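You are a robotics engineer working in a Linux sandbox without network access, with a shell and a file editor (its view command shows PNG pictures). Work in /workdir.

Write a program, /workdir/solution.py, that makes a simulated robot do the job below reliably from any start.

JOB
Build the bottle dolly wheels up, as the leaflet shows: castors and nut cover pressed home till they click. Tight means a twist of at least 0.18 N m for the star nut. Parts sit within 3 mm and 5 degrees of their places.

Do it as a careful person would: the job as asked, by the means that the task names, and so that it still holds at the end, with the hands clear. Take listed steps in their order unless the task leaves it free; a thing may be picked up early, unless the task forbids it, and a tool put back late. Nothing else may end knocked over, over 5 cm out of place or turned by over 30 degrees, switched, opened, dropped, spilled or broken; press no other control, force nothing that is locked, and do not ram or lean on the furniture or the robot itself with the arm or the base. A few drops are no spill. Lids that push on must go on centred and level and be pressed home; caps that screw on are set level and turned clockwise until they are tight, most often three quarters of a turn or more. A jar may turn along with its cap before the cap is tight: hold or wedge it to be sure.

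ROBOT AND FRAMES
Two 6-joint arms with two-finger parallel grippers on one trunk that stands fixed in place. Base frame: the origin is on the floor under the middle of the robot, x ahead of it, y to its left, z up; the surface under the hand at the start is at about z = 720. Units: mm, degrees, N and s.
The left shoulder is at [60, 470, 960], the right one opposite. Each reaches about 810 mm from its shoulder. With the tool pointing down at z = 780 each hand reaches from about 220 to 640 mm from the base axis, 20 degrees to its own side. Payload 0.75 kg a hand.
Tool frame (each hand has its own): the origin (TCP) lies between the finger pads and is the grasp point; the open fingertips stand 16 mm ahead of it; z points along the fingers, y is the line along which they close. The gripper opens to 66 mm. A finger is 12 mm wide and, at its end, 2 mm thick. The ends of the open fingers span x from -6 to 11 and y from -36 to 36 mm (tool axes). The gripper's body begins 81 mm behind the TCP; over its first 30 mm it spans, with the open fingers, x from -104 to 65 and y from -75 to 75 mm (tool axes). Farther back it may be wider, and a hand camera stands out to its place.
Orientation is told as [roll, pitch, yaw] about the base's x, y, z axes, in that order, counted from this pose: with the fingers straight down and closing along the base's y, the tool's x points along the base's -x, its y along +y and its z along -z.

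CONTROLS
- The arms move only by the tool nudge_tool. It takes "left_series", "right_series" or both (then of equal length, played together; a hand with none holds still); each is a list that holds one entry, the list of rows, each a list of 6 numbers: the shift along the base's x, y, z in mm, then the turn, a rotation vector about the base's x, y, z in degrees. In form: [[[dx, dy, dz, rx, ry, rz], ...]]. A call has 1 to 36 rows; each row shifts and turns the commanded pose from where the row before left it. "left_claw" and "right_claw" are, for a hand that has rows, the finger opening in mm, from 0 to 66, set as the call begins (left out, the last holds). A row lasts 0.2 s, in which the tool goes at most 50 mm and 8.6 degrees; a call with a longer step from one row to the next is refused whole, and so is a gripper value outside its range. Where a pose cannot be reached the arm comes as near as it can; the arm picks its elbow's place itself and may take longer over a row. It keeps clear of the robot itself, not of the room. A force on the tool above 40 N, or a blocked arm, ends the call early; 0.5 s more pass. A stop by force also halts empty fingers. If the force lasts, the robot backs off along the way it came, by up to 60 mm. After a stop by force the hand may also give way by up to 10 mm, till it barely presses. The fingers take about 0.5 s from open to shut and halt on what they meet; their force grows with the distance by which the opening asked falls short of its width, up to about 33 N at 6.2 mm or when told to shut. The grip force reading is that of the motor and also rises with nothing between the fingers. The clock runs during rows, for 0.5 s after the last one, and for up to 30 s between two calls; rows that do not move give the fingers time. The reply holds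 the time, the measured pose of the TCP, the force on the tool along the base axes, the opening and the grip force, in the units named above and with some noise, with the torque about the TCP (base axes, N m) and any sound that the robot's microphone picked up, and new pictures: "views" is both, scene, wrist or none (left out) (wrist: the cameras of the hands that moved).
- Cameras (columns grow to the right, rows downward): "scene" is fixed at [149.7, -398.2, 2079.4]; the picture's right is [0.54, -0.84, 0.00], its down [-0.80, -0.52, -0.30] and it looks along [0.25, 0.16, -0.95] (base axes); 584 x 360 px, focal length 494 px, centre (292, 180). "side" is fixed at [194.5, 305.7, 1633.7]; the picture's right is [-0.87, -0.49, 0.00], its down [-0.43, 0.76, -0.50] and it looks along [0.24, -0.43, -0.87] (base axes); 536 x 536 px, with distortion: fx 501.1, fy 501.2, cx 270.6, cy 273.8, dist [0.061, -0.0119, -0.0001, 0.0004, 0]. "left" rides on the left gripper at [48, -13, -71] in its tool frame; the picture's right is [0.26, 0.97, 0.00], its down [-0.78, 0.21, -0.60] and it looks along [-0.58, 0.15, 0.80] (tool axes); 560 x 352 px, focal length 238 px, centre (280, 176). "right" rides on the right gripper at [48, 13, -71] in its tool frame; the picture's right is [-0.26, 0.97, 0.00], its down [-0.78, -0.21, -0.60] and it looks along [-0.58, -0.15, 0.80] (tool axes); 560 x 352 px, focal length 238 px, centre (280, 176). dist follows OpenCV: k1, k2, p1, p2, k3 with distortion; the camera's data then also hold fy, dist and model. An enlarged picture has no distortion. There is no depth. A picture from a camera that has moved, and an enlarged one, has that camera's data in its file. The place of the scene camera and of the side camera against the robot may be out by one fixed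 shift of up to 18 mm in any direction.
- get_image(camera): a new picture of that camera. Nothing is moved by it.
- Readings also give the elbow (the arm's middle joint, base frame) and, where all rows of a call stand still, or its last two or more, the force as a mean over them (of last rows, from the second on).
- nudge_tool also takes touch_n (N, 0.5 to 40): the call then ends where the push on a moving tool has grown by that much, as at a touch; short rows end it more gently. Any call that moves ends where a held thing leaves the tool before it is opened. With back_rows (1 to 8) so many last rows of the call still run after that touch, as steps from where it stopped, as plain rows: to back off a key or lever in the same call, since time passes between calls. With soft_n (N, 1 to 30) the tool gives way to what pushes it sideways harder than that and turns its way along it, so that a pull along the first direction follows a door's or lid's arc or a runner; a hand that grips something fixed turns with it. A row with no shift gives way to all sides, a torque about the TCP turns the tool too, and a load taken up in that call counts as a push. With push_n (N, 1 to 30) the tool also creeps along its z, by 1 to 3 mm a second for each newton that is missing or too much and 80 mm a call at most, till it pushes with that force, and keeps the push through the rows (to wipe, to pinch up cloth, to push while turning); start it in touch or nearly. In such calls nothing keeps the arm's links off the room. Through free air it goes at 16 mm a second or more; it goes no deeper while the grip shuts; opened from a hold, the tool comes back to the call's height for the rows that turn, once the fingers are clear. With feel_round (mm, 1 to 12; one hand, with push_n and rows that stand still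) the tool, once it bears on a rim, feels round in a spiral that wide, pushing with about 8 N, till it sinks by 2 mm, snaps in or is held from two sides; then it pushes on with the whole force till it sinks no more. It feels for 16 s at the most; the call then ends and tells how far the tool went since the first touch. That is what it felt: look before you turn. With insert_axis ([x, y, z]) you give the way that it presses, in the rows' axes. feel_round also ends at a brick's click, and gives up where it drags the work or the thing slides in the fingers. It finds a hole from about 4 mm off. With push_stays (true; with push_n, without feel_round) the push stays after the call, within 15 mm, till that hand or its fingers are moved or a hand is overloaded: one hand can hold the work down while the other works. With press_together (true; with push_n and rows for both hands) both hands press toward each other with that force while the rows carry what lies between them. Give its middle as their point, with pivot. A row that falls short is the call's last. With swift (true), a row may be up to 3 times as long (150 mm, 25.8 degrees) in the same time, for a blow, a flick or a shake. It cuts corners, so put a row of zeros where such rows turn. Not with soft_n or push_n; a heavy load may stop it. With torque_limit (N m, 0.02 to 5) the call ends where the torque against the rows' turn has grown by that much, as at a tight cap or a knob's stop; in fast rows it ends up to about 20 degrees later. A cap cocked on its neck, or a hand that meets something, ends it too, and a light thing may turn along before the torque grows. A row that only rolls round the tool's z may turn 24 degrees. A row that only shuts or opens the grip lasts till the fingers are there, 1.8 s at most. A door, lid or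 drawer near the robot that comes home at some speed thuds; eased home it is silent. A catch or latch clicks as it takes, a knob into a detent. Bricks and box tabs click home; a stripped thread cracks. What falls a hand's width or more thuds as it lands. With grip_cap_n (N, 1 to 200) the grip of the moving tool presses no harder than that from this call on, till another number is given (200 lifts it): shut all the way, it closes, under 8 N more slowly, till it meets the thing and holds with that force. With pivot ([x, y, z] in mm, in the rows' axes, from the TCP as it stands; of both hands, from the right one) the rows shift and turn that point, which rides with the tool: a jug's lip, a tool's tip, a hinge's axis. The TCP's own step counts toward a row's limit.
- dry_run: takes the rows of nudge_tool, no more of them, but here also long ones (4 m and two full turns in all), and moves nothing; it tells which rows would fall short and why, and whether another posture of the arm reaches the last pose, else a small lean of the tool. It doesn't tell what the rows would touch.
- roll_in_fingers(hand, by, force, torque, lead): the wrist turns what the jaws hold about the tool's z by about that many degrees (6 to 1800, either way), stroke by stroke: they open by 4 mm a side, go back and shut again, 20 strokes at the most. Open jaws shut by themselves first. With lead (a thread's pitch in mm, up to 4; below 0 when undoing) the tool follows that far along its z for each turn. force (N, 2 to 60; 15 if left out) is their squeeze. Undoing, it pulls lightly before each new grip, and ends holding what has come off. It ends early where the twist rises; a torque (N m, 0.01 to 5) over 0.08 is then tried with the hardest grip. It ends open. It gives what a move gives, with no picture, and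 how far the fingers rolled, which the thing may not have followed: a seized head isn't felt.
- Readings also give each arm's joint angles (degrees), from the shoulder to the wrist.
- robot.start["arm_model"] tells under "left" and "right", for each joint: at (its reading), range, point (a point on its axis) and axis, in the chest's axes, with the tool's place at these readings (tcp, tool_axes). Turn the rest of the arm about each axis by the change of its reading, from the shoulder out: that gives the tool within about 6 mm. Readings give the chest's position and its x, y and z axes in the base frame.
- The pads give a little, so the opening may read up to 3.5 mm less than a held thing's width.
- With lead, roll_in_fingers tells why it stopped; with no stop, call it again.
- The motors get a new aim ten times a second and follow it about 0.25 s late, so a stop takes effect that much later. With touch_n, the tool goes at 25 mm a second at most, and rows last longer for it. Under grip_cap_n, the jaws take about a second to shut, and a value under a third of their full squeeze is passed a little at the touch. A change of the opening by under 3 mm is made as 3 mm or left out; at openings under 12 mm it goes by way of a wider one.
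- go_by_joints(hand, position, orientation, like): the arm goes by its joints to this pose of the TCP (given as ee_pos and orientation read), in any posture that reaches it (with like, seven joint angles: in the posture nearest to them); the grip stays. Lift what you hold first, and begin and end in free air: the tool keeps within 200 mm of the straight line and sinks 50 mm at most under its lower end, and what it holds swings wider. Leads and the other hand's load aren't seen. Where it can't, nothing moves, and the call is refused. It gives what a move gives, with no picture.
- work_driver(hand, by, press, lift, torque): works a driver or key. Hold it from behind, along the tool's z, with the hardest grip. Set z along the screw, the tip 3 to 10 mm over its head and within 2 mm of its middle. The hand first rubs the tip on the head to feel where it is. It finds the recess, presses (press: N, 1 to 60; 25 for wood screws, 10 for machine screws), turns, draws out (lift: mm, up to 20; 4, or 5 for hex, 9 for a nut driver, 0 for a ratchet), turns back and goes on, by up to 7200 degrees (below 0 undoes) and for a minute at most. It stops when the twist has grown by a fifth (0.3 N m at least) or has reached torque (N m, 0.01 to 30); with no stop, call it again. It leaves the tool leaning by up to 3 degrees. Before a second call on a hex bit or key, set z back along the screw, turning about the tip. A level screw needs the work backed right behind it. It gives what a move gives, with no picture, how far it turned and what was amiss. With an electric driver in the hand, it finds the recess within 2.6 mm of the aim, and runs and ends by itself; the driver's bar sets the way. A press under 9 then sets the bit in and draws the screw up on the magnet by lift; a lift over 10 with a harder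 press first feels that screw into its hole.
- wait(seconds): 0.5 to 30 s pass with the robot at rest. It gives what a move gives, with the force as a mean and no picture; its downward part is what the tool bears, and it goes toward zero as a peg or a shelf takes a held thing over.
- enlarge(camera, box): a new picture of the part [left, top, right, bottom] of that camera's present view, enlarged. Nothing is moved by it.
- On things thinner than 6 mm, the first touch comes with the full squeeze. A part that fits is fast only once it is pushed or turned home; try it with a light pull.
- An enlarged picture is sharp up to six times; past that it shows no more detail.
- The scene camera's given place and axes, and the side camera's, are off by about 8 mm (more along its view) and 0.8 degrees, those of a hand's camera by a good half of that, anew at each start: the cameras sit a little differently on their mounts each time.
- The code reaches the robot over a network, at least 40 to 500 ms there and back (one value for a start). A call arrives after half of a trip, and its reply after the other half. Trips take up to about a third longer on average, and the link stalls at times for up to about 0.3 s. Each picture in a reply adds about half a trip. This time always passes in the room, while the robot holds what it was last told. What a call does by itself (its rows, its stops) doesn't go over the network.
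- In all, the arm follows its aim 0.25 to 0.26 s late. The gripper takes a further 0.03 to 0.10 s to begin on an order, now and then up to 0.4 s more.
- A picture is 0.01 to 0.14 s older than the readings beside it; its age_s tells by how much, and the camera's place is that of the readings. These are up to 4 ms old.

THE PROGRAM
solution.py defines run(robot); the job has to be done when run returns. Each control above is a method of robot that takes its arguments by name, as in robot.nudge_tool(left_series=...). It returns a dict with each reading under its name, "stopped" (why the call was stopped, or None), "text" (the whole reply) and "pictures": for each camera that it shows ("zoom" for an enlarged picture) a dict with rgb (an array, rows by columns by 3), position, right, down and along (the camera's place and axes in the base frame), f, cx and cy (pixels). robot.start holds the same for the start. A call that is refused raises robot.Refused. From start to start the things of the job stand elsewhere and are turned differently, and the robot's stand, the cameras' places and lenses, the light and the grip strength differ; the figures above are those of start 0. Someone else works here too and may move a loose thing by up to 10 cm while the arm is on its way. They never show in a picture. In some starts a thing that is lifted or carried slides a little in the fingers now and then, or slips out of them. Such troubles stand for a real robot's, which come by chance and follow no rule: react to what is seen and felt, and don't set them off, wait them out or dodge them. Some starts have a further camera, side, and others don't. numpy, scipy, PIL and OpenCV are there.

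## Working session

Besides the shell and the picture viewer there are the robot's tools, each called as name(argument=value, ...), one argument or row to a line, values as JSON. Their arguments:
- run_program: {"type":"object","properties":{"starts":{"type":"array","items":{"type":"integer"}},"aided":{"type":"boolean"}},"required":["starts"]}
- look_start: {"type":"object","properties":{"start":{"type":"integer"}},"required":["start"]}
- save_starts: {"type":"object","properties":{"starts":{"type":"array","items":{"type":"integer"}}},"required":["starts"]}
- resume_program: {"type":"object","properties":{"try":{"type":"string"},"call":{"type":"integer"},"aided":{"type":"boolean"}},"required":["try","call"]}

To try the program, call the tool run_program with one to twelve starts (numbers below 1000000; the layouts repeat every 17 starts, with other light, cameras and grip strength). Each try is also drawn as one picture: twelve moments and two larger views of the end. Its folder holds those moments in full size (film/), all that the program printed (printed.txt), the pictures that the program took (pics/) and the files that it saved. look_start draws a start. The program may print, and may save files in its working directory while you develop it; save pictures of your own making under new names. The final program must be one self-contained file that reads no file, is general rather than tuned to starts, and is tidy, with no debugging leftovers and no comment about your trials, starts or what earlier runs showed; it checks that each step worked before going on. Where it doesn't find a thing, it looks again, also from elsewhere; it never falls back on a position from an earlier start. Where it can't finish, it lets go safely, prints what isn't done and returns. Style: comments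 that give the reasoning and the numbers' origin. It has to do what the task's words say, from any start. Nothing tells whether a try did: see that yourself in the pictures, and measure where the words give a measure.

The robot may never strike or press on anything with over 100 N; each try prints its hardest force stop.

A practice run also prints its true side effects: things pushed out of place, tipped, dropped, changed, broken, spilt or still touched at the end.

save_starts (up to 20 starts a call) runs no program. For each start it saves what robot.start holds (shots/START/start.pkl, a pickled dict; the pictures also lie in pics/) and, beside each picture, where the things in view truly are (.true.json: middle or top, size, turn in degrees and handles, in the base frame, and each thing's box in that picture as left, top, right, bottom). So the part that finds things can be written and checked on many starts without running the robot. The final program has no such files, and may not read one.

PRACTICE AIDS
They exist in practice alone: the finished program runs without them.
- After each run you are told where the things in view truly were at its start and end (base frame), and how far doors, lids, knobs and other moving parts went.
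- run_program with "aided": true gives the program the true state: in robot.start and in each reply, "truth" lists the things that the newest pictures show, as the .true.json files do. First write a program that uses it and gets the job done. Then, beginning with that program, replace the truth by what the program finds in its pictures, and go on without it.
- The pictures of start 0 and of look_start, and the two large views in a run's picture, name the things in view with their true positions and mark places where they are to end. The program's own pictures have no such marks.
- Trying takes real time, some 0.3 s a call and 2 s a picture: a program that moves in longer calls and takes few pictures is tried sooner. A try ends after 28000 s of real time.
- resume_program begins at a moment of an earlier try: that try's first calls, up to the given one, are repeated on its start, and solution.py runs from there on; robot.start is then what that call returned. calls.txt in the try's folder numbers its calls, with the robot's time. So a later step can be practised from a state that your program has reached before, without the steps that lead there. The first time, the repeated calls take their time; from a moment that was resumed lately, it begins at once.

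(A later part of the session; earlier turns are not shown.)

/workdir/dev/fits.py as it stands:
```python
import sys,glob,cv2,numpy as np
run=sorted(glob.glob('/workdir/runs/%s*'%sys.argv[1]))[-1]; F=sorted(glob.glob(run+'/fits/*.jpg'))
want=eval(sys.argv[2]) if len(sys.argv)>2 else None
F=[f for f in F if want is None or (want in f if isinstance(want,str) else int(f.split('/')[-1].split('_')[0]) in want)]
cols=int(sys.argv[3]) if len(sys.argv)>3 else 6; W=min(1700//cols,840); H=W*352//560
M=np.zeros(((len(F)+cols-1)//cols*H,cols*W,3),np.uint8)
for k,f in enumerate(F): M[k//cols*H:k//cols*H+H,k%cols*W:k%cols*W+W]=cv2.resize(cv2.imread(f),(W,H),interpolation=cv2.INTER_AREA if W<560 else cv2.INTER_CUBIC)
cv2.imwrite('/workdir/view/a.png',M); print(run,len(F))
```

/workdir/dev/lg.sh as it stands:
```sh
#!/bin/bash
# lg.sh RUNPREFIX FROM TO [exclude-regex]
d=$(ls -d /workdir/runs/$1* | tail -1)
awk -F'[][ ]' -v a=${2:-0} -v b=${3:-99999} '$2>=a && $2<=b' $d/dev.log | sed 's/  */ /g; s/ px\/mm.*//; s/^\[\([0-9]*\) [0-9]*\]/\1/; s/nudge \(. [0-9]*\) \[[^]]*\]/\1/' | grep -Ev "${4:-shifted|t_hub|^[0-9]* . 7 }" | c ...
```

```bash
cd /workdir; W=150 dev/lg.sh 047_start73 314 356 | cut -c1-160; grep -E "^\[[0-9]+ [0-9]+\] cal " runs/047_start73/dev.log | cut -c1-260
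```

```text
314 l 8 -> [368.4, 48.2, 769.9] F [-0.8, 1.4, 2.2] M [0.08, 0.0, 0.0] w 28.9 
314 lined up [ 0.15 0.01 -3.74 -0.13 -0.16 0.14] step [ 0.02 -0.03 -3.74]
315 fit#159 arm e0.77 w0.76 c0.93 s0.59 [367.5 52.7 761.6] yaw 95.4 tilt 0.2
316 mis [-1.26 1.32 27.48 0.2 -0.11 -0.22]
318 fit#161 arm e0.78 w0.76 c0.93 s0.59 [367.5 52.9 747.8] yaw 95.4 tilt 0.3
319 mis [-0.62 1.26 13.4 0.33 -0.1 -0.43]
319 ENTER arm [-1.5 0. ] True [-0.62 1.26 13.4 0.33 -0.1 -0.43]
320 l 5 -> [369.2, 47.6, 749.5] F [-3.4, 6.4, 13.9] M [0.39, 0.33, -0.04] w 28.9 
321 l 9 -> [370.6, 45.4, 748.4] F [-1.6, 1.7, 10.2] M [0.0, 0.19, -0.05] w 28.9 
321 > slide left
322 l 10 -> [448.0, 18.1, 748.3] F [-9.7, 7.3, 3.3] M [0.0, 0.02, 0.05] w 28.9 
322 > let_go left
323 l 3 -> [448.0, 18.2, 748.3] F [1.7, -1.1, -0.5] M [0.04, 0.02, 0.03] w 28.9 
324 l 1 {'left_claw': 44.9} -> [448.0, 18.2, 748.3] F [1.6, -1.7, -0.2] M [-0.04, -0.04, 0.04] w 45.1 
325 l 6 -> [447.8, 25.7, 788.3] F [7.2, -8.4, -3.1] M [-0.08, 0.01, 0.06] w 45.1 
325 > confirm left arm arm
326 fit#163 arm e0.78 w0.77 c1.00 s0.72 [447.4 21.4 739.9] yaw 85.0 tilt 1.8
327 SEATED arm False [-0.92 0.71 5.54 1.74 0.55 0.96]
328 l 10 {'left_claw': 66.0} -> [410.2, 0.2, 838.3] F [-5.4, 10.0, 0.1] M [-0.06, -0.01, -0.01] w 65.9 
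329 fit#165 arm e0.75 w0.70 c0.99 s0.85 [447.2 21.2 740.5] yaw 85.0 tilt 2.1
330 SEATED arm False [-1.05 0.91 6.75 2.06 -0.05 1.04]
330 SETBACK lost track of the arm
330 > find_again arm
331 l 3 {'left_claw': 66.0} -> [411.3, -1.6, 829.7] F [-5.8, 10.0, 0.2] M [0.01, 0.04, 0.05] w 65.9 
332 fit#167 arm e0.74 w0.66 c0.99 s0.83 [447.5 21.4 740.5] yaw 84.9 tilt 1.7
332 fit#168 arm e0.74 w0.66 c0.99 s0.83 [447.5 21.4 740.5] yaw 84.9 tilt 1.8
332 fit#169 arm e0.75 w0.68 c0.99 s0.83 [447.4 21.3 740.6] yaw 85.1 tilt 2.5
333 fit#170 tray e0.00 w0.00 c0.00 s0.00 [0. 0. 5.5] yaw 0.0 tilt 0.0
333 fit#171 hub e0.82 w0.75 c0.97 s0.50 [439.1 -67.5 745.9] yaw 12.0 tilt 0.3
333 > grasp left
334 l 3 {'left_claw': 66.0} -> [410.6, 0.9, 832.0] F [6.0, -11.1, -2.0] M [0.05, 0.05, 0.03] w 65.9 
335 fit#172 arm e0.75 w0.70 c0.99 s0.84 [447.6 21.1 740.6] yaw 85.0 tilt 2.4
336 fit#173 tray e0.00 w0.00 c0.00 s0.00 [0. 0. 5.5] yaw 0.0 tilt 0.0
336 fit#174 hub e0.83 w0.76 c0.98 s0.49 [439.1 -67.7 745.7] yaw 12.1 tilt 0.5
337 l 11 {'left_claw': 44.0} -> [451.0, 31.8, 797.7] F [5.5, -5.0, -2.1] M [0.06, -0.01, -0.03] w 44.0 
338 fit#175 arm e0.78 w0.77 c0.99 s0.71 [447.3 21.5 739.9] yaw 85.0 tilt 2.0
339 l 8 -> [451.9, 24.6, 777.4] F [-3.6, 4.2, 0.9] M [0.07, 0.03, -0.01] w 44.0 
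340 l 8 -> [447.9, 26.0, 772.5] F [-5.8, 6.3, 1.6] M [0.06, 0.03, -0.02] w 44.0 
341 l 8 -> [448.8, 23.8, 774.8] F [-4.2, 4.6, 2.9] M [0.04, 0.03, -0.04] w 44.0 
341 lined up [ -0.44 -5.8 -26.88 0.19 0.35 -0.09] step [ -0.93 -6.22 -26.76]
342 l 5 -> [449.0, 18.8, 747.8] F [-6.0, 6.2, 2.3] M [0.06, 0.02, -0.02] w 44.0 
343 l 1 {'left_claw': 0.0} -> [449.0, 18.2, 747.8] F [-2.0, 4.1, 2.2] M [0.02, 0.08, -0.02] w 28.9 
344 l 3 -> [449.7, 17.5, 747.9] F [-6.1, 7.8, 8.2] M [0.37, 0.19, 0.03] w 28.9 
345 l 12 -> [449.6, 17.6, 747.6] F [-5.1, 4.0, 9.4] M [-0.22, 0.17, 0.0] w 28.9 
345 > slide left
346 l 3 -> [449.5, 17.7, 747.8] F [1.7, -5.4, 1.7] M [0.15, 0.03, 0.12] w 28.9 
346 > let_go left
347 l 3 -> [449.5, 17.8, 747.9] F [1.1, -1.2, -0.5] M [-0.02, 0.01, 0.03] w 28.9 
348 l 1 {'left_claw': 44.9} -> [449.6, 17.7, 747.8] F [1.8, -1.8, -0.4] M [0.06, 0.04, -0.01] w 44.8 
349 l 6 -> [450.0, 30.5, 786.2] F [6.6, -7.5, -2.5] M [-0.05, 0.01, 0.08] w 44.8 
349 > confirm left arm arm
350 fit#176 arm e0.77 w0.72 c0.97 s0.72 [449.1 20.1 740.1] yaw 83.1 tilt 2.0
351 SEATED arm False [ 0.62 0.46 5.52 1.88 0.67 -0.94]
352 l 12 {'left_claw': 66.0} -> [428.6, 15.6, 846.2] F [-1.7, 2.1, -2.0] M [-0.1, 0.0, 0.07] w 65.9 
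353 fit#178 arm e0.78 w0.77 c0.99 s1.00 [448.9 20. 740.5] yaw 83.2 tilt 1.6
354 SEATED arm False [ 0.82 1.12 7.16 1.48 0.66 -1.06]
354 SETBACK lost track of the arm
354 > find_again arm
355 l 3 {'left_claw': 66.0} -> [428.1, 15.5, 837.3] F [2.5, -5.1, 0.6] M [0.04, 0.0, -0.05] w 65.9 
356 fit#180 arm e0.77 w0.75 c0.99 s1.00 [448.9 20.3 740.2] yaw 83.2 tilt 0.9
356 fit#181 arm e0.77 w0.75 c0.99 s1.00 [449. 20.3 740.2] yaw 83.2 tilt 0.9
356 fit#182 arm e0.77 w0.76 c0.99 s1.00 [449. 20.2 740.4] yaw 83.2 tilt 1.5
[24 54] cal [  0.05   0.16  -0.28   0.93   0.47  -1.27  -3.55   5.79 -14.55   0.12   0.09   0.04 458.63 -35.05 718.73  38.1 ] sd [ 2.46  0.1   0.07  0.02  0.05  0.5   0.55  0.32  0.38  0.06  0.3   0.39 18.68 17.1   0.79  2.46] misfit 0.60
[115 206] cal [  0.01  -0.02  -0.34   0.11   0.34  -4.1    0.87   0.54  -1.93   0.62  -0.04  -0.25 387.42 -30.21 720.62  23.44] sd [ 2.45  0.09  0.08  0.03  0.06  0.5   0.5   0.29  0.41  0.05  0.29  0.39 21.4  13.98  0.76  2.45] misfit 0.69
```

```bash
cd /workdir; grep -E "STEP|ENTER|SETBACK|CRASH|> (find_again|withdraw|swing|move|bring|hand_over|bear_on)" runs/047_start94/dev.log | sed 's/  */ /g' | cut -c1-100 | awk -F'[][ ]' '$2>=480' | head -100
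```

```text
[482 737] STEP add star nut 1 670s cpu 10s
[504 766] ENTER nut cover [-0.5 0. ] True [-0.17 0.1 2.4 0.66 0.12 0. ]
[504 766] > bear_on right nut cover
[510 777] STEP add nut cover 1 100s cpu 3s
[531 808] ENTER castor [-0.5 0. ] True [ 0.56 0.17 11.52 -0.18 -0.09 -0.11]
[531 808] > bear_on right castor
[536 817] STEP add castor 1 95s cpu 4s
[558 849] ENTER castor [-0.5 0. ] True [-0.43 -0.36 9.37 -0.38 -0.11 0.01]
[558 849] > bear_on right castor
[563 858] STEP add castor 2 100s cpu 5s
[590 896] ENTER castor [-0.5 0. ] True [ 0.01 0.06 11.37 -0. 0.01 0.09]
[590 896] > bear_on right castor
[596 906] STEP add castor 3 110s cpu 5s
[596 906] > swing_dolly
[635 964] ENTER castor [-0.5 0. ] True [ 0.07 -0.41 11.15 0.1 -0.4 0.03]
[635 964] > bear_on right castor
[640 974] STEP add castor 4 155s cpu 5s
[640 974] > swing_dolly
[666 1008] > hand_over right
[694 1060] ENTER castor [-0.5 0. ] False [ 0.31 0.55 19.1 -0.01 -0.4 -0.16]
[702 1072] ENTER castor [-0.5 0. ] False [ 0.79 -0.62 18.77 -0.28 -0.31 0.09]
[709 1082] ENTER castor [1. 0.] False [ 1. -1.43 19.44 -0.43 -0.19 0.33]
[715 1089] ENTER castor [-2. 0.] False [-1.29 1.76 19.09 -0.32 -0.07 0.48]
[725 1099] ENTER castor [-0.5 1.2] False [ 1.4 0.2 19.29 0.01 -0.48 -0.75]
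[742 1124] ENTER castor [-0.5 -1.2] False [ 0.04 -3.26 19.77 -1.43 -0.13 0.02]
[748 1131] ENTER castor [2.5 0. ] False [ 3.11 -2.54 20.25 0.96 -0.67 0.13]
[767 1160] ENTER castor [-3.5 0. ] False [-1.24 1.42 19.11 -0.33 -0.14 0.35]
[767 1160] SETBACK the castor would not go onto its seat
[785 1181] ENTER castor [-0.5 0. ] False [ 0.62 -0.2 19.68 -0.43 -0.23 -0.06]
[792 1191] ENTER castor [-0.5 0. ] False [ 0.31 -0.63 19.35 -0.4 -0.3 0.34]
[803 1206] ENTER castor [1. 0.] False [ 1.91 -2.14 19.69 -0.27 -0. -0.08]
[810 1216] ENTER castor [-2. 0.] False [-0.61 0.87 19.15 -0.52 -0.09 0.16]
[825 1234] ENTER castor [-0.5 1.2] False [ 1.67 0.87 18.9 -0.23 -0.35 0.17]
[836 1249] ENTER castor [-0.5 -1.2] False [-0.18 -0.73 19.08 -0.22 -0.25 0.2 ]
[844 1261] ENTER castor [2.5 0. ] False [ 1.59 -2.4 19.62 -0.02 -0.37 0.21]
[860 1284] ENTER castor [-3.5 0. ] False [-0.54 2.58 19. -0.33 -0.25 0.09]
[860 1284] SETBACK the castor would not go onto its seat
[860 1284] > withdraw left
[871 1303] SETBACK the left hand finds no grip on the castor
[871 1303] > swing_dolly
[911 1373] ENTER castor [-0.5 0. ] False [ 0.31 0.87 18.7 -0.7 0.17 -0.1 ]
[923 1390] ENTER castor [-0.5 0. ] False [ 0.07 0.84 19.07 -0.14 -0.23 0.15]
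[936 1406] ENTER castor [1. 0.] False [ 1.29 -1.91 19.15 -0.29 -0.03 -0.2 ]
[950 1428] ENTER castor [-2. 0.] False [-1.41 0.81 18.6 -0.22 0.12 0.02]
[960 1438] ENTER castor [-0.5 1.2] False [ 1.4 0.87 18.83 -0.32 -0. -0.48]
[970 1451] ENTER castor [-0.5 -1.2] False [-1.46 0.07 19.2 -0.35 0.81 -0.15]
[986 1473] ENTER castor [2.5 0. ] False [ 1.68 -2.04 19.63 -0.07 0.05 0.06]
[995 1484] ENTER castor [-3.5 0. ] False [-1.64 2.66 18.37 -0.18 -0.16 -0.15]
[995 1484] SETBACK the castor would not go onto its seat
[1013 1508] ENTER castor [-0.5 0. ] False [-0.51 1.08 20.42 -0.35 -0.23 -0.34]
[1021 1520] ENTER castor [-0.5 0. ] False [-0.35 0.96 18.59 -0.43 -0.46 0.43]
[1038 1546] ENTER castor [1. 0.] False [ 0.79 1.97 18.76 -0.5 -0.15 0.2 ]
[1046 1558] ENTER castor [-2. 0.] False [-0.34 -0.08 18.8 0.04 -0.07 0. ]
[1058 1573] ENTER castor [-0.5 1.2] False [ 1.58 0.95 18.69 -0.1 -0.1 -0.34]
[1064 1580] ENTER castor [-0.5 -1.2] False [-1.63 0.61 18.66 -0.06 -0.19 0.09]
[1070 1588] ENTER castor [2.5 0. ] False [ 1.87 -2.02 19.08 -0.18 -0.25 0.03]
[1080 1600] ENTER castor [-3.5 0. ] False [-1.32 2.44 18.64 -0.33 -0.27 0.1 ]
[1080 1600] SETBACK the castor would not go onto its seat
[1080 1600] > withdraw left
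[1091 1619] SETBACK the left hand finds no grip on the castor
[1091 1619] > swing_dolly
[1135 1695] ENTER castor [-0.5 0. ] False [ 0.35 0.82 18.39 0.17 0.15 -0.23]
[1143 1711] ENTER castor [-0.5 0. ] False [ 0.72 0.19 18.57 -0.51 -0.42 0.3 ]
[1161 1738] ENTER castor [1. 0.] False [-0.15 6.81 19.99 10.24 2.09 -0.06]
[1178 1763] ENTER castor [-2. 0.] False [-1.93 2.01 20.24 -0.27 -0.1 -0.01]
[1194 1784] ENTER castor [-0.5 1.2] False [ 1.03 1.17 18.45 -0.25 0.16 -0.03]
[1200 1796] ENTER castor [-0.5 -1.2] False [-1.41 0.76 18.51 -0.01 0.28 -0.02]
[1209 1811] ENTER castor [2.5 0. ] False [ 2.9 -3.7 19.36 -0.42 -0.03 -0.36]
[1217 1828] ENTER castor [-3.5 0. ] False [-2.38 2.3 17.84 0.3 0.01 0.62]
[1217 1828] SETBACK the castor would not go onto its seat
[1239 1858] ENTER castor [-0.5 0. ] False [ 0.2 0.76 18.17 -0.34 -0.22 -0.02]
[1246 1868] ENTER castor [-0.5 0. ] False [-0.08 0.11 18.62 -0.1 0.05 -0.21]
[1262 1891] ENTER castor [1. 0.] False [ 3.04 -4.91 18.53 -0.01 -0.21 -0.35]
[1277 1916] ENTER castor [-2. 0.] False [-1.25 0.57 18.28 0.27 0.05 0.1 ]
[1290 1929] ENTER castor [-0.5 1.2] False [ 0.34 1.28 18.32 0.44 0.16 -0.13]
[1296 1937] ENTER castor [-0.5 -1.2] False [-1.22 0.08 17.95 0.05 -0.01 -0.18]
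[1303 1946] ENTER castor [2.5 0. ] False [ 3.27 -3.4 19.25 -0.35 -0.24 -0.01]
[1311 1962] ENTER castor [-3.5 0. ] False [-2.08 3.44 17.9 -0.11 -0.03 0.39]
[1311 1962] SETBACK the castor would not go onto its seat
[1311 1962] > withdraw left
[1346 2016] ENTER castor [-0.5 0. ] False [ 0.05 0.44 18.92 -0.34 0.07 0.06]
[1354 2032] ENTER castor [-0.5 0. ] False [ 0.2 -0.06 18.49 -0.3 -0.19 -0.28]
[1368 2050] ENTER castor [1. 0.] False [ 2.58 -3. 18.65 -2.34 -0.23 -0.47]
[1382 2075] ENTER castor [-2. 0.] False [-0.17 -1.39 18.37 -0.25 -0.37 -0.12]
[1397 2094] ENTER castor [-0.5 1.2] False [ 1.22 1.16 18.17 -0.36 -0.16 -0.02]
[1403 2101] ENTER castor [-0.5 -1.2] False [-1.55 -0.49 18.35 -0.12 0.2 -0.3 ]
[1410 2111] ENTER castor [2.5 0. ] False [ 2.99 -3.34 19.32 -0.16 -0.26 -0.07]
[1424 2138] ENTER castor [-3.5 0. ] False [-2.33 3.5 17.52 0.1 -0.04 0.06]
[1424 2138] SETBACK the castor would not go onto its seat
[1438 2154] ENTER castor [-0.5 0. ] False [-0.3 0.16 18.36 -0.09 0.02 -0.18]
[1451 2174] ENTER castor [-0.5 0. ] False [ 0.72 -1.2 18.38 -0.98 -0.12 0.03]
[1463 2188] ENTER castor [1. 0.] False [ 0.92 0.97 18.65 -0.25 -0.14 -0.14]
[1479 2223] ENTER castor [-2. 0.] False [-0.57 -1.1 18.21 -0.39 -0.07 -0.31]
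[1494 2241] ENTER castor [-0.5 1.2] False [ 1.24 0.84 18.27 -0.06 0.08 -0.04]
[1501 2251] ENTER castor [-0.5 -1.2] False [ 0.21 -0.93 18.51 -0.29 -0.07 -0.06]
[1516 2271] ENTER castor [2.5 0. ] False [ 2.11 -3.22 18.36 -0.15 -0.5 0.01]
[1529 2295] ENTER castor [-3.5 0. ] False [-1.63 2.19 17.83 -0.16 0.04 0.12]
[1529 2295] SETBACK the castor would not go onto its seat
[1529 2295] > withdraw left
[1536 2310] > withdraw right
```

```bash
cd /workdir; W=150 dev/lg.sh 047_start94 655 703 "shifted|^[0-9]* . [78] " | cut -c1-150
```

```text
655 > grasp right
656 r 11 {'right_claw': 66.0} -> [639.6, -307.4, 830.1] F [-9.3, -3.3, 0.9] M [0.03, -0.02, -0.07] w 66.0 
657 fit#299 castor e0.17 w0.15 c0.44 s1.00 [ 646.1 -330.6 752.3] yaw -174.9 tilt 92.9
657 fit#300 castor e0.70 w0.67 c0.92 s1.00 [ 638.9 -329. 749.2] yaw 176.9 tilt 90.2
658 fit#301 tray e0.73 w0.70 c0.97 s0.21 [ 480.8 -373.8 732.9] yaw -5.3 tilt 0.0
659 r 9 {'right_claw': 28.0} -> [634.3, -288.0, 807.1] F [6.2, 2.3, -3.3] M [0.04, -0.07, 0.04] w 28.1 
660 fit#302 castor e0.68 w0.61 c0.97 s0.73 [ 638.6 -329.1 749.3] yaw 176.9 tilt 90.4
662 lined up [ 3.97 -0.26 -20.79 -0.06 -0.18 -0.16] step [ 5.2 -0.14 -20.48]
663 r 4 -> [651.3, -286.6, 761.5] F [-7.5, -2.6, 1.3] M [-0.04, 0.07, -0.01] w 28.1 
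664 r 1 {'right_claw': 0.0} -> [651.5, -286.4, 761.8] F [-8.2, -2.5, 2.0] M [0.03, -0.06, -0.01] w 9.6 
666 fit#303 castor e0.65 w0.54 c0.97 s0.61 [ 638.1 -328.6 785.3] yaw 177.3 tilt 90.5
666 fit#304 castor e0.65 w0.54 c0.97 s0.61 [ 638.1 -328.6 785.3] yaw 177.3 tilt 90.5
666 > hand_over right
667 r 26 -> [428.1, -158.6, 815.3] F [-0.6, 0.1, 1.5] M [0.02, 0.01, 0.06] w 9.6 
668 l 31 {'left_claw': 48.0} -> [374.9, -100.2, 893.9] F [-3.1, 5.4, 0.7] M [0.11, 0.05, -0.02] w 48.1 
669 fit#305 castor e0.64 w0.61 c0.90 s1.00 [ 408.1 -138.8 836.1] yaw 10.9 tilt 40.2
670 l 3 {'left_claw': 48.0} -> [379.9, -104.4, 879.5] F [-2.9, 5.9, 1.0] M [0.1, 0.03, 0.0] w 48.1 
671 fit#306 castor e0.63 w0.59 c0.88 s1.00 [ 408.3 -138.9 836. ] yaw 10.8 tilt 39.9
673 lined up [ 19.56 -23.96 -37.93 -0.47 -0.17 -0.1 ] step [ 19.75 -24.41 -37.54]
675 l 1 {'left_claw': 0.0} -> [404.9, -135.9, 835.9] F [-3.1, 3.0, 0.4] M [0.27, 0.07, 0.04] w 27.3 
675 > let_go right
676 r 2 -> [427.9, -158.9, 813.2] F [0.1, -0.8, 0.0] M [0.05, 0.07, 0.02] w 9.6 
677 r 1 {'right_claw': 25.6} -> [428.2, -158.7, 813.0] F [-0.6, -0.6, 0.2] M [0.08, 0.03, 0.01] w 25.5 
678 r 6 -> [446.0, -187.3, 837.8] F [0.0, 0.2, -3.1] M [0.03, -0.06, -0.06] w 25.5 
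679 r 15 -> [258.3, -638.4, 1059.5] F [2.8, -1.0, 1.4] M [0.09, 0.01, -0.06] w 25.5 
679 > take_aim left castor
680 l 15 -> [440.7, 74.1, 820.0] F [1.2, -1.0, 0.7] M [0.06, 0.03, -0.06] w 27.3 
681 fit#307 castor e0.61 w0.59 c0.96 s0.83 [437.8 75. 816.4] yaw 80.0 tilt 5.7
681 fit#308 castor e0.61 w0.59 c0.96 s0.83 [437.8 75. 816.4] yaw 80.0 tilt 5.7
682 fit#309 t_dolly e0.92 w0.91 c1.00 s0.03 [436.3 -78.1 759.9] yaw -133.8 tilt 0.0
682 fit#310 t_arm e0.82 w0.81 c0.99 s0.49 [460.1 19.1 732.9] yaw 80.9 tilt 0.0
682 mis [-31.86 2.84 51.31 5.7 0.41 -0.86]
683 l 1 -> [476.1, 80.0, 812.7] F [-5.9, 5.9, 0.5] M [0.01, 0.05, 0.06] w 27.3 
685 lined up [ 0.13 -0.25 -4.12 0.24 0.53 -0.12] step [ 0.14 -0.14 -4.12]
686 fit#311 castor e0.62 w0.59 c0.97 s0.83 [468.7 76.6 788.3] yaw 81.1 tilt 0.8
686 fit#312 castor e0.62 w0.59 c0.97 s0.84 [468.7 76.6 788.3] yaw 81.1 tilt 0.8
687 fit#313 t_dolly e0.94 w0.94 c0.99 s0.02 [437. -78.9 759.5] yaw -133.3 tilt 0.0
687 fit#314 t_arm e0.82 w0.82 c0.99 s0.29 [459.9 18.6 732.5] yaw 81.3 tilt 0.0
687 mis [ 0.47 0.96 24.28 -0.37 -0.72 -0.14]
689 lined up [ 0.65 -0.24 -2.91 -0.06 0.25 0.14] step [ 0.1 -0.1 -2.94]
690 fit#315 castor e0.62 w0.60 c0.97 s0.79 [467.5 76. 786.6] yaw 81.1 tilt 0.3
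690 fit#316 castor e0.62 w0.60 c0.97 s0.80 [467.5 76. 786.6] yaw 81.1 tilt 0.3
691 fit#317 t_dolly e0.92 w0.86 c1.00 s0.02 [437.3 -79.2 759.6] yaw -133.1 tilt 0.0
691 fit#318 t_arm e0.80 w0.76 c1.00 s0.29 [459.9 18.3 732.6] yaw 81.4 tilt 0.0
691 mis [-0.82 1.01 22.44 0.03 -0.33 -0.24]
692 l 6 -> [470.5, 75.5, 786.4] F [-2.2, 2.6, 12.2] M [0.18, 0.31, 0.01] w 27.3 
693 l 6 -> [469.2, 77.4, 792.7] F [-0.5, 1.1, -2.9] M [-0.04, 0.0, -0.02] w 27.3 
694 fit#319 castor e0.60 w0.58 c0.85 s0.84 [467.4 77.4 789.8] yaw 81.1 tilt 0.6
694 fit#320 castor e0.60 w0.58 c0.85 s0.84 [467.4 77.4 789.8] yaw 81.1 tilt 0.5
694 ENTER castor [-0.5 0. ] False [ 0.31 0.55 19.1 -0.01 -0.4 -0.16]
697 lined up [ 0.44 0.25 -4.16 -0. 0.07 0.05] step [ 0.14 -0.14 -4.15]
698 fit#321 castor e0.62 w0.60 c0.91 s0.82 [467.8 75.2 787.7] yaw 81.2 tilt 0.2
698 fit#322 castor e0.62 w0.60 c0.91 s0.81 [467.8 75.2 787.7] yaw 81.2 tilt 0.2
699 fit#323 t_dolly e0.93 w0.85 c0.97 s0.02 [437.2 -79.3 759.8] yaw -133.1 tilt 0.0
699 fit#324 t_arm e0.81 w0.76 c0.99 s0.30 [459.7 18.3 732.8] yaw 81.2 tilt 0.0
699 mis [-1.1 0.19 23.4 -0.03 -0.11 -0.04]
701 l 6 -> [468.8, 77.2, 791.1] F [1.4, -1.5, -4.0] M [-0.02, -0.02, -0.01] w 27.3 
702 fit#325 castor e0.60 w0.58 c0.92 s0.84 [466.8 77.3 788.2] yaw 81.3 tilt 0.6
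702 fit#326 castor e0.60 w0.58 c0.92 s0.84 [466.8 77.3 788.2] yaw 81.3 tilt 0.6
702 ENTER castor [-0.5 0. ] False [ 0.79 -0.62 18.77 -0.28 -0.31 0.09]
```

```bash
cd /workdir; python3 dev/fits.py 047_start94 '[300,303,305,306,307,315,318,271]' 3; grep "castor e" runs/047_start94/dev.log | awk -F'[][ ]' '$2>=615 && $2<=635' | cut -c1-110
```

```text
/workdir/runs/047_start94 8
[615 936] fit#282 castor e0.73 w0.72 c0.89 s1.00 [ 598.3 -415.5  763.4] yaw -4.9 tilt 0.2 px/mm 4.1
[616 936] fit#284 castor e0.00 w0.00 c0.00 s0.00 [ 8.5  0.  36. ] yaw 0.0 tilt 0.0 px/mm 0.5
[618 939] fit#285 castor e0.71 w0.68 c0.93 s0.97 [ 597.7 -415.6  763.4] yaw -4.8 tilt 0.7 px/mm 3.6
[624 949] fit#286 castor e0.71 w0.67 c0.86 s0.86 [ 595.7 -415.4  797.3] yaw -5.0 tilt 0.5 px/mm 4.5
[626 956] fit#287 castor e0.68 w0.61 c0.92 s0.84 [308.2 -20.2 814.9] yaw 136.7 tilt 1.3 px/mm 4.4
[631 962] fit#290 castor e0.67 w0.62 c0.93 s0.83 [341.9  34.4 787.5] yaw 135.4 tilt 0.3 px/mm 4.4
[634 964] fit#293 castor e0.66 w0.62 c0.93 s0.83 [342.1  35.  775.7] yaw 135.5 tilt 0.4 px/mm 4.4
```

View /workdir/view/a.png

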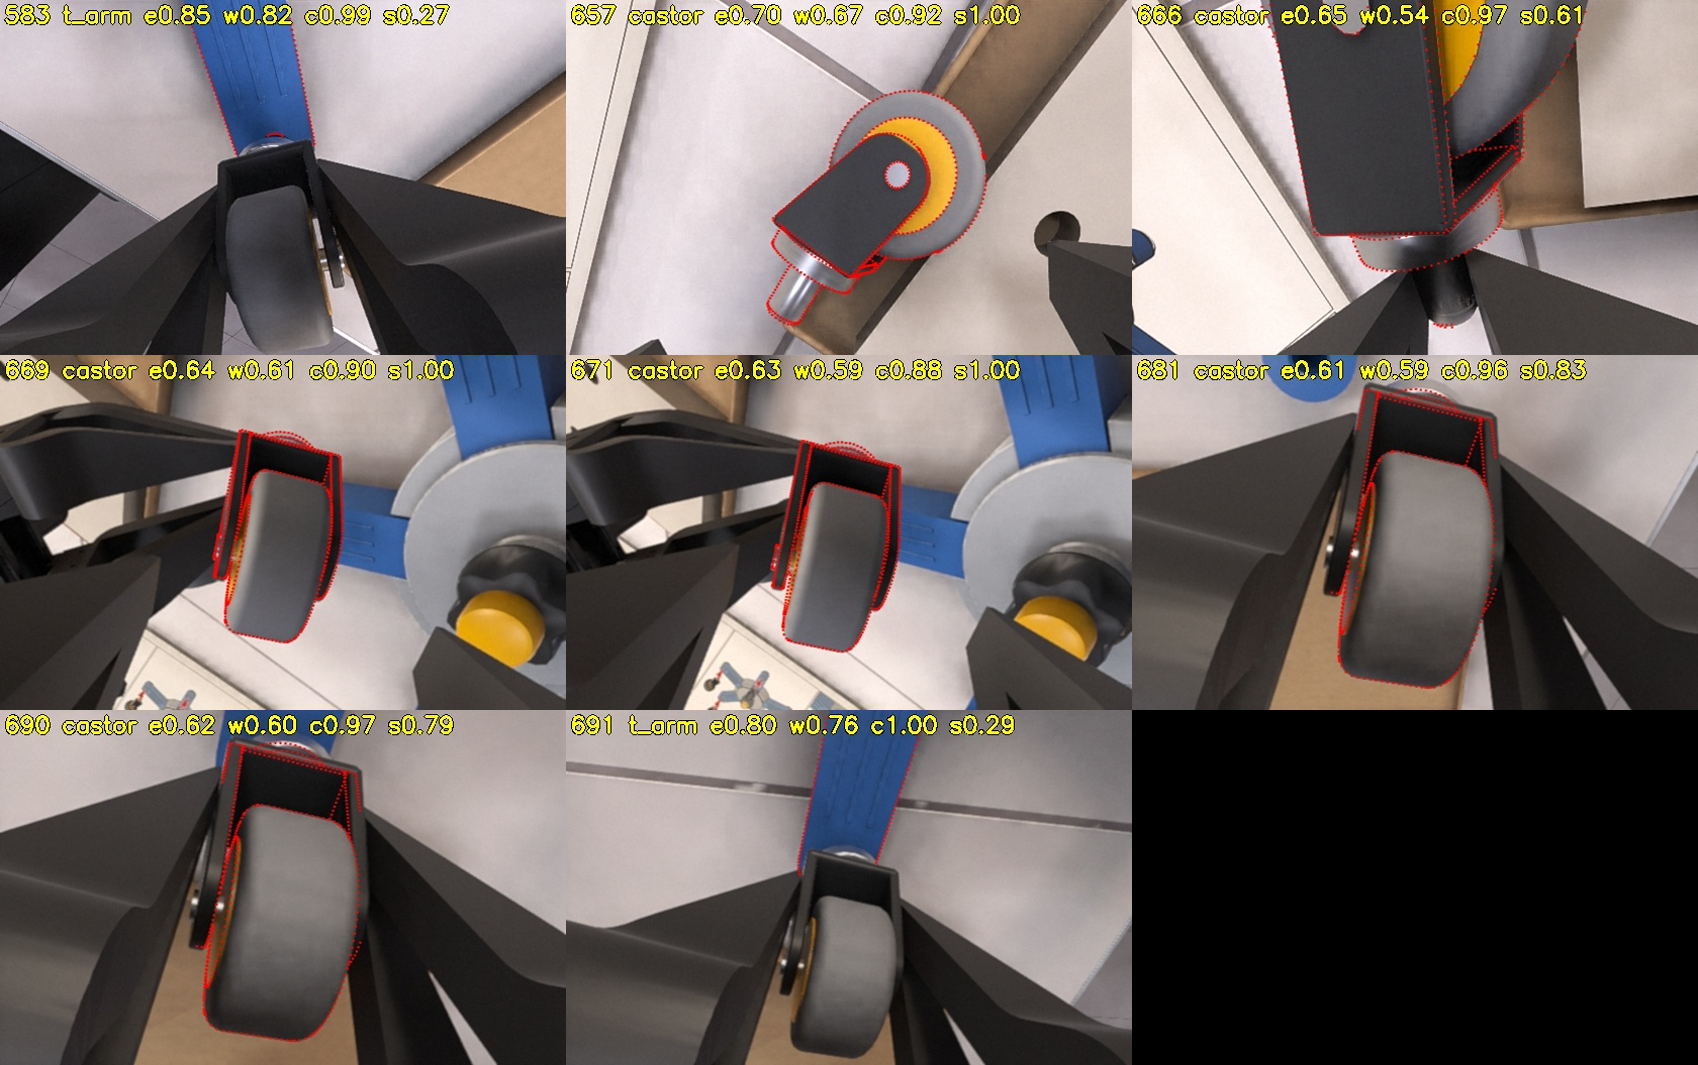

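```bash
cd /workdir; python3 - <<'EOF'
import cv2,glob,numpy as np
def g(n): return cv2.imread(glob.glob('runs/047_start94/fits/%03d_*'%n)[0])
ims=[cv2.resize(g(n)[0:300,170:430],None,fx=2.4,fy=2.4,interpolation=cv2.INTER_CUBIC) for n in (307,315,290)]
cv2.imwrite('view/a.png',np.hstack(ims))
EOF
grep -E "castor e" runs/047_start94/dev.log | awk -F'[][ ]' '$2>=860 && $2<=925' | cut -c1-110;  grep -E "^\[[0-9]+ [0-9]+\] cal " runs/047_start94/dev.log | cut -c1-260; grep -E "ENTER arm" runs/047_start94/dev.log | cut -c1-110
```

```text
[860 1284] fit#460 castor e0.61 w0.58 c0.92 s0.76 [470.2  77.5 789.8] yaw 80.0 tilt 0.3 px/mm 4.7
[860 1284] fit#461 castor e0.61 w0.58 c0.92 s0.76 [470.2  77.5 789.8] yaw 80.0 tilt 0.3 px/mm 4.7
[869 1303] fit#462 castor e0.18 w0.16 c0.01 s1.00 [493.8 192.8 760.7] yaw -101.1 tilt 2.1 px/mm 4.0
[869 1303] fit#463 castor e0.19 w0.15 c0.24 s0.89 [515.2 215.1 752.9] yaw 42.5 tilt 13.1 px/mm 3.6
[869 1303] fit#464 castor e0.39 w0.33 c0.51 s0.68 [509.8 219.5 743.8] yaw -105.4 tilt 55.3 px/mm 3.4
[870 1303] fit#465 castor e0.63 w0.61 c0.77 s1.00 [512.5 231.6 737.9] yaw 78.2 tilt 60.9 px/mm 1.3
[870 1303] fit#466 castor e0.64 w0.63 c0.78 s1.00 [512.2 231.6 738.1] yaw 81.3 tilt 61.3 px/mm 1.3
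[870 1303] fit#467 castor e0.65 w0.63 c0.77 s1.00 [512.  231.8 737.9] yaw 82.7 tilt 61.1 px/mm 1.3
[870 1303] fit#468 castor e0.65 w0.64 c0.77 s1.00 [512.3 231.6 738. ] yaw 79.8 tilt 61.0 px/mm 1.3
[890 1342] fit#473 castor e0.51 w0.45 c0.88 s0.99 [515.4 231.2 736.1] yaw 68.8 tilt 55.1 px/mm 3.2
[890 1342] fit#474 castor e0.51 w0.45 c0.88 s0.99 [515.4 231.2 736.1] yaw 68.8 tilt 55.1 px/mm 3.2
[890 1342] fit#475 castor e0.53 w0.50 c0.88 s1.00 [513.8 230.7 737.4] yaw 75.0 tilt 62.3 px/mm 3.2
[890 1342] fit#476 castor e0.56 w0.51 c0.89 s1.00 [513.7 231.9 737.6] yaw 78.5 tilt 54.5 px/mm 3.2
[890 1342] fit#477 castor e0.52 w0.47 c0.89 s0.97 [515.5 231.7 736.3] yaw 69.4 tilt 51.8 px/mm 3.2
[893 1346] fit#479 castor e0.69 w0.66 c0.79 s1.00 [513.2 233.  739.2] yaw 80.9 tilt 57.6 px/mm 3.8
[899 1356] fit#480 castor e0.64 w0.61 c0.85 s0.77 [507.6 233.2 773.2] yaw 81.7 tilt 56.5 px/mm 4.2
[899 1356] fit#481 castor e0.64 w0.61 c0.85 s0.77 [507.6 233.2 773.2] yaw 81.7 tilt 56.5 px/mm 4.2
[901 1360] fit#482 castor e0.58 w0.56 c0.97 s0.76 [425.7  59.3 815.8] yaw 84.3 tilt 2.4 px/mm 4.5
[901 1360] fit#483 castor e0.58 w0.56 c0.97 s0.76 [425.7  59.3 815.8] yaw 84.3 tilt 2.4 px/mm 4.5
[907 1368] fit#486 castor e0.57 w0.55 c0.91 s0.77 [458.5  83.  788.3] yaw 84.9 tilt 0.8 px/mm 4.6
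[907 1368] fit#487 castor e0.58 w0.55 c0.91 s0.76 [458.5  83.1 788.3] yaw 84.9 tilt 0.7 px/mm 4.6
[911 1373] fit#490 castor e0.57 w0.55 c0.93 s0.76 [457.6  84.7 788.5] yaw 84.9 tilt 0.5 px/mm 4.6
[911 1373] fit#491 castor e0.57 w0.55 c0.93 s0.76 [457.6  84.7 788.5] yaw 84.9 tilt 0.6 px/mm 4.6
[914 1378] fit#492 castor e0.57 w0.54 c0.88 s0.76 [458.3  82.1 787.5] yaw 84.9 tilt 0.3 px/mm 4.6
[914 1378] fit#493 castor e0.57 w0.54 c0.88 s0.76 [458.3  82.1 787.5] yaw 84.9 tilt 0.3 px/mm 4.6
[919 1386] fit#496 castor e0.57 w0.55 c0.90 s0.76 [458.1  80.5 788.4] yaw 84.9 tilt 0.3 px/mm 4.6
[919 1386] fit#497 castor e0.57 w0.55 c0.90 s0.76 [458.1  80.5 788.4] yaw 84.9 tilt 0.2 px/mm 4.6
[923 1390] fit#500 castor e0.58 w0.56 c0.96 s0.76 [457.2  82.9 788.8] yaw 85.1 tilt 1.1 px/mm 4.6
[923 1390] fit#501 castor e0.57 w0.55 c0.96 s0.76 [456.9  82.8 788.8] yaw 84.9 tilt 0.5 px/mm 4.6
[925 1393] fit#502 castor e0.58 w0.56 c0.91 s0.76 [458.4  79.  785.9] yaw 84.7 tilt 0.8 px/mm 4.6
[925 1393] fit#503 castor e0.58 w0.56 c0.91 s0.76 [458.4  79.  785.9] yaw 84.7 tilt 0.8 px/mm 4.6
[23 43] cal [  0.02   0.17   0.22  -1.26   2.52  -0.36  -0.76  -1.19   4.96  -0.27   0.44   0.32 555.68 -93.25 718.12  41.45] sd [ 2.46  0.1   0.09  0.03  0.06  0.5   0.5   0.41  0.37  0.06  0.3   0.39 16.15 21.25  0.8   2.46] misfit 0.57
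[87 131] cal [  0.09  -0.32   0.14  -2.53  -0.36   1.62  -3.81  -3.14   1.02  -0.22   0.2    0.27 454.36 -77.12 719.97  -0.81] sd [ 2.43  0.12  0.1   0.03  0.06  0.5   0.54  0.38  0.48  0.05  0.3   0.39 23.25 16.75  0.98  2.43] misfit 0.70
[119 171] ENTER arm [-1.5  0. ] True [-0.85  0.81 12.49  0.06  0.01 -0.21]
[148 211] ENTER arm [-1.5  0. ] True [-0.48  1.31 13.79  0.05  0.29 -0.46]
[219 320] ENTER arm [-1.5  0. ] True [-0.7   0.75 13.46 -1.37  1.42 -0.21]
[282 419] ENTER arm [-1.5  0. ] True [-1.24  1.13 14.81 -0.09 -0.2  -0.25]
[331 491] ENTER arm [-1.5  0. ] True [-0.08  1.13 13.09 -0.73 -0.29 -0.81]
```

View /workdir/view/a.png

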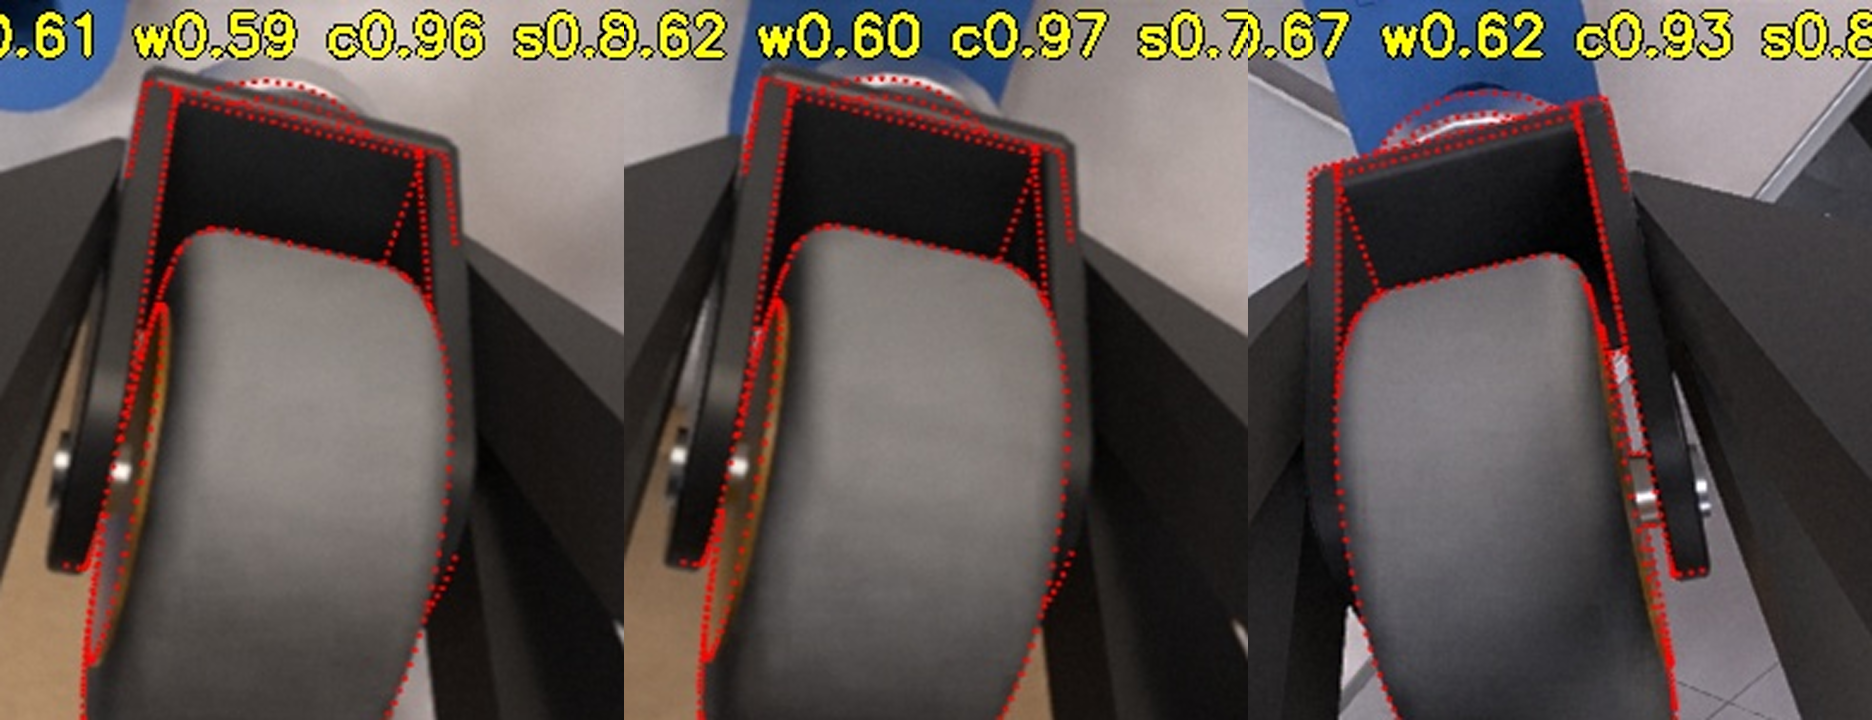

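```bash
cd /workdir; for r in 68 97; do echo == $r; grep -E "STEP|ENTER.*False|SETBACK|CRASH|> (find_again|withdraw|swing|move|bring|hand_over|drag)" runs/047_start$r/dev.log | sed 's/  */ /g; s/^\[\([0-9]*\) [0-9]*\]/\1/; s/ [0-9]*s cpu.*//' | cut -c1-85 | awk '$1>=95'; done
```

```text
== 68
105 STEP calibrate left
111 STEP g arm 5 [(n
139 STEP add arm 1
139 > swing_dolly
190 STEP add arm 2
190 > swing_dolly
235 STEP add arm 3
235 > swing_dolly
280 STEP add arm 4
280 > swing_dolly
300 SETBACK the left hand finds no grip on the arm
300 > bring_nearer left
300 > move left
311 SETBACK lost track of the arm
311 > find_again arm
317 SETBACK the left hand finds no grip on the arm
317 > bring_nearer left
317 > move left
363 STEP add arm 5
391 STEP add clamp plate 1
512 STEP add star nut 1
545 STEP add nut cover 1
571 STEP add castor 1
598 STEP add castor 2
598 > swing_dolly
618 SETBACK the castor was not where it had been
626 SETBACK the castor was not where it had been
634 SETBACK the fingers did not get round the castor
644 > hand_over right
649 SETBACK the castor is not to be seen in the right hand
649 > hand_over right
656 SETBACK the castor is not to be seen in the right hand
656 > withdraw right
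675 > hand_over right
700 ENTER castor [-0.5 0. ] False [ 1.66 -0.76 18.67 -0.51 -0.01 -0.77]
711 ENTER castor [-0.5 0. ] False [ 0.87 1.3 17.92 -0.28 -0.13 0.11]
718 ENTER castor [1. 0.] False [ 2.08 -1.78 18.78 -0.52 -0.63 -0.22]
733 STEP add castor 3
733 > swing_dolly
759 SETBACK the fingers did not get round the castor
759 > swing_dolly
780 SETBACK lost track of the castor
780 > find_again castor
788 SETBACK the right hand finds no grip on the castor
798 > hand_over right
829 STEP add castor 4
829 > move right
853 SETBACK lost track of the castor
853 > find_again castor
869 SETBACK lost track of the castor
869 > find_again castor
885 SETBACK lost track of the castor
885 > find_again castor
901 SETBACK lost track of the castor
901 > find_again castor
917 SETBACK lost track of the castor
917 > find_again castor
933 SETBACK lost track of the castor
933 > find_again castor
949 SETBACK lost track of the castor
949 > find_again castor
965 SETBACK the castor was not where it had been
975 > hand_over right
1000 ENTER castor [-0.5 0. ] False [ 0.87 -1.15 18.76 -0.67 -0.11 -0.33]
1008 ENTER castor [-0.5 0. ] False [ 0.36 -0.64 18.53 -0.6 -0.42 -0.07]
1015 ENTER castor [1. 0.] False [ 2.69 -2. 18.89 -0.11 -0.23 -0.04]
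1031 STEP add castor 5
1031 > withdraw left
1032 > withdraw right
== 97
95 STEP calibrate left
101 STEP g arm 5 [(n
140 STEP add arm 1
174 STEP add arm 2
174 > swing_dolly
221 STEP add arm 3
257 ENTER arm [-1.5 0. ] False [-0.14 -1.12 19.22 -0.68 -0.44 0.12]
273 STEP add arm 4
276 SETBACK the left hand finds no grip on the arm
276 > bring_nearer left
276 > move left
285 SETBACK the fingers did not get round the arm
288 SETBACK the left hand finds no grip on the arm
288 > bring_nearer left
288 > move left
297 SETBACK the fingers did not get round the arm
300 SETBACK the left hand finds no grip on the arm
300 > bring_nearer left
300 > move left
356 STEP add arm 5
382 ENTER clamp plate [-0.5 0. ] False [ 0.48 -0.12 24.49 0.1 -0.14 0. ]
388 ENTER clamp plate [-0.5 0. ] False [-0.18 -0.01 24.42 0.05 -0.18 0. ]
398 ENTER clamp plate [1. 0.] False [ 1.18 0.03 25.31 -0.3 0.22 0. ]
405 ENTER clamp plate [-2. 0.] False [-1.47 -2.37 25.54 -0.15 0.04 0. ]
418 ENTER clamp plate [-0.5 1.2] False [-0.99 1.01 25.77 0.25 0.09 0. ]
424 ENTER clamp plate [-0.5 -1.2] False [ 0.26 -1.38 25.23 0.45 -0.14 0. ]
430 ENTER clamp plate [2.5 0. ] False [ 1.61 2.14 25.61 0.07 0.09 -0. ]
443 ENTER clamp plate [-3.5 0. ] False [ 0.3 1.18 25.53 0.31 -0.03 0. ]
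443 SETBACK the clamp plate would not go onto its seat
462 ENTER clamp plate [-0.5 0. ] False [-0.21 0.18 25.2 0.13 -0.15 0. ]
468 ENTER clamp plate [-0.5 0. ] False [-0.06 -0.49 25.26 0.06 0.03 -0. ]
481 ENTER clamp plate [1. 0.] False [ 1.65 0.62 25.94 0.13 -0.04 0. ]
492 ENTER clamp plate [-2. 0.] False [-0.09 -1.12 25.3 0.03 -0.27 -0. ]
508 ENTER clamp plate [-0.5 1.2] False [-1.34 -0.28 26.05 -0.1 -0.08 -0. ]
517 ENTER clamp plate [-0.5 -1.2] False [ 0.94 -0.36 24.79 0.36 0.04 0. ]
527 ENTER clamp plate [2.5 0. ] False [ 1.47 2.5 23.02 -0.05 0.03 -0. ]
535 ENTER clamp plate [-3.5 0. ] False [-2.76 -3.67 23. -0.41 -0.1 0. ]
535 SETBACK the clamp plate would not go onto its seat
535 > withdraw right
547 SETBACK the clamp plate was not where it had been
573 ENTER clamp plate [-0.5 0. ] False [ 0.82 0.18 26.34 0.34 -0.5 -0. ]
586 ENTER clamp plate [-0.5 0. ] False [ 1.53 -0.21 25.22 0.09 -0.27 -0. ]
597 ENTER clamp plate [1. 0.] False [ 0.73 1.46 25.83 0.03 -0.09 -0. ]
610 STEP add clamp plate 1
729 STEP add star nut 1
761 STEP add nut cover 1
790 STEP add castor 1
820 STEP add castor 2
847 ENTER castor [-0.5 0. ] False [ 0.75 0.97 18.47 0.23 -0.24 -0.14]
863 STEP add castor 3
863 > swing_dolly
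882 SETBACK the right hand finds no grip on the castor
882 > move right
909 > hand_over right
945 STEP add castor 4
945 > swing_dolly
962 > swing_dolly
990 > hand_over right
1027 STEP add castor 5
1027 > withdraw left
1028 > withdraw right
```

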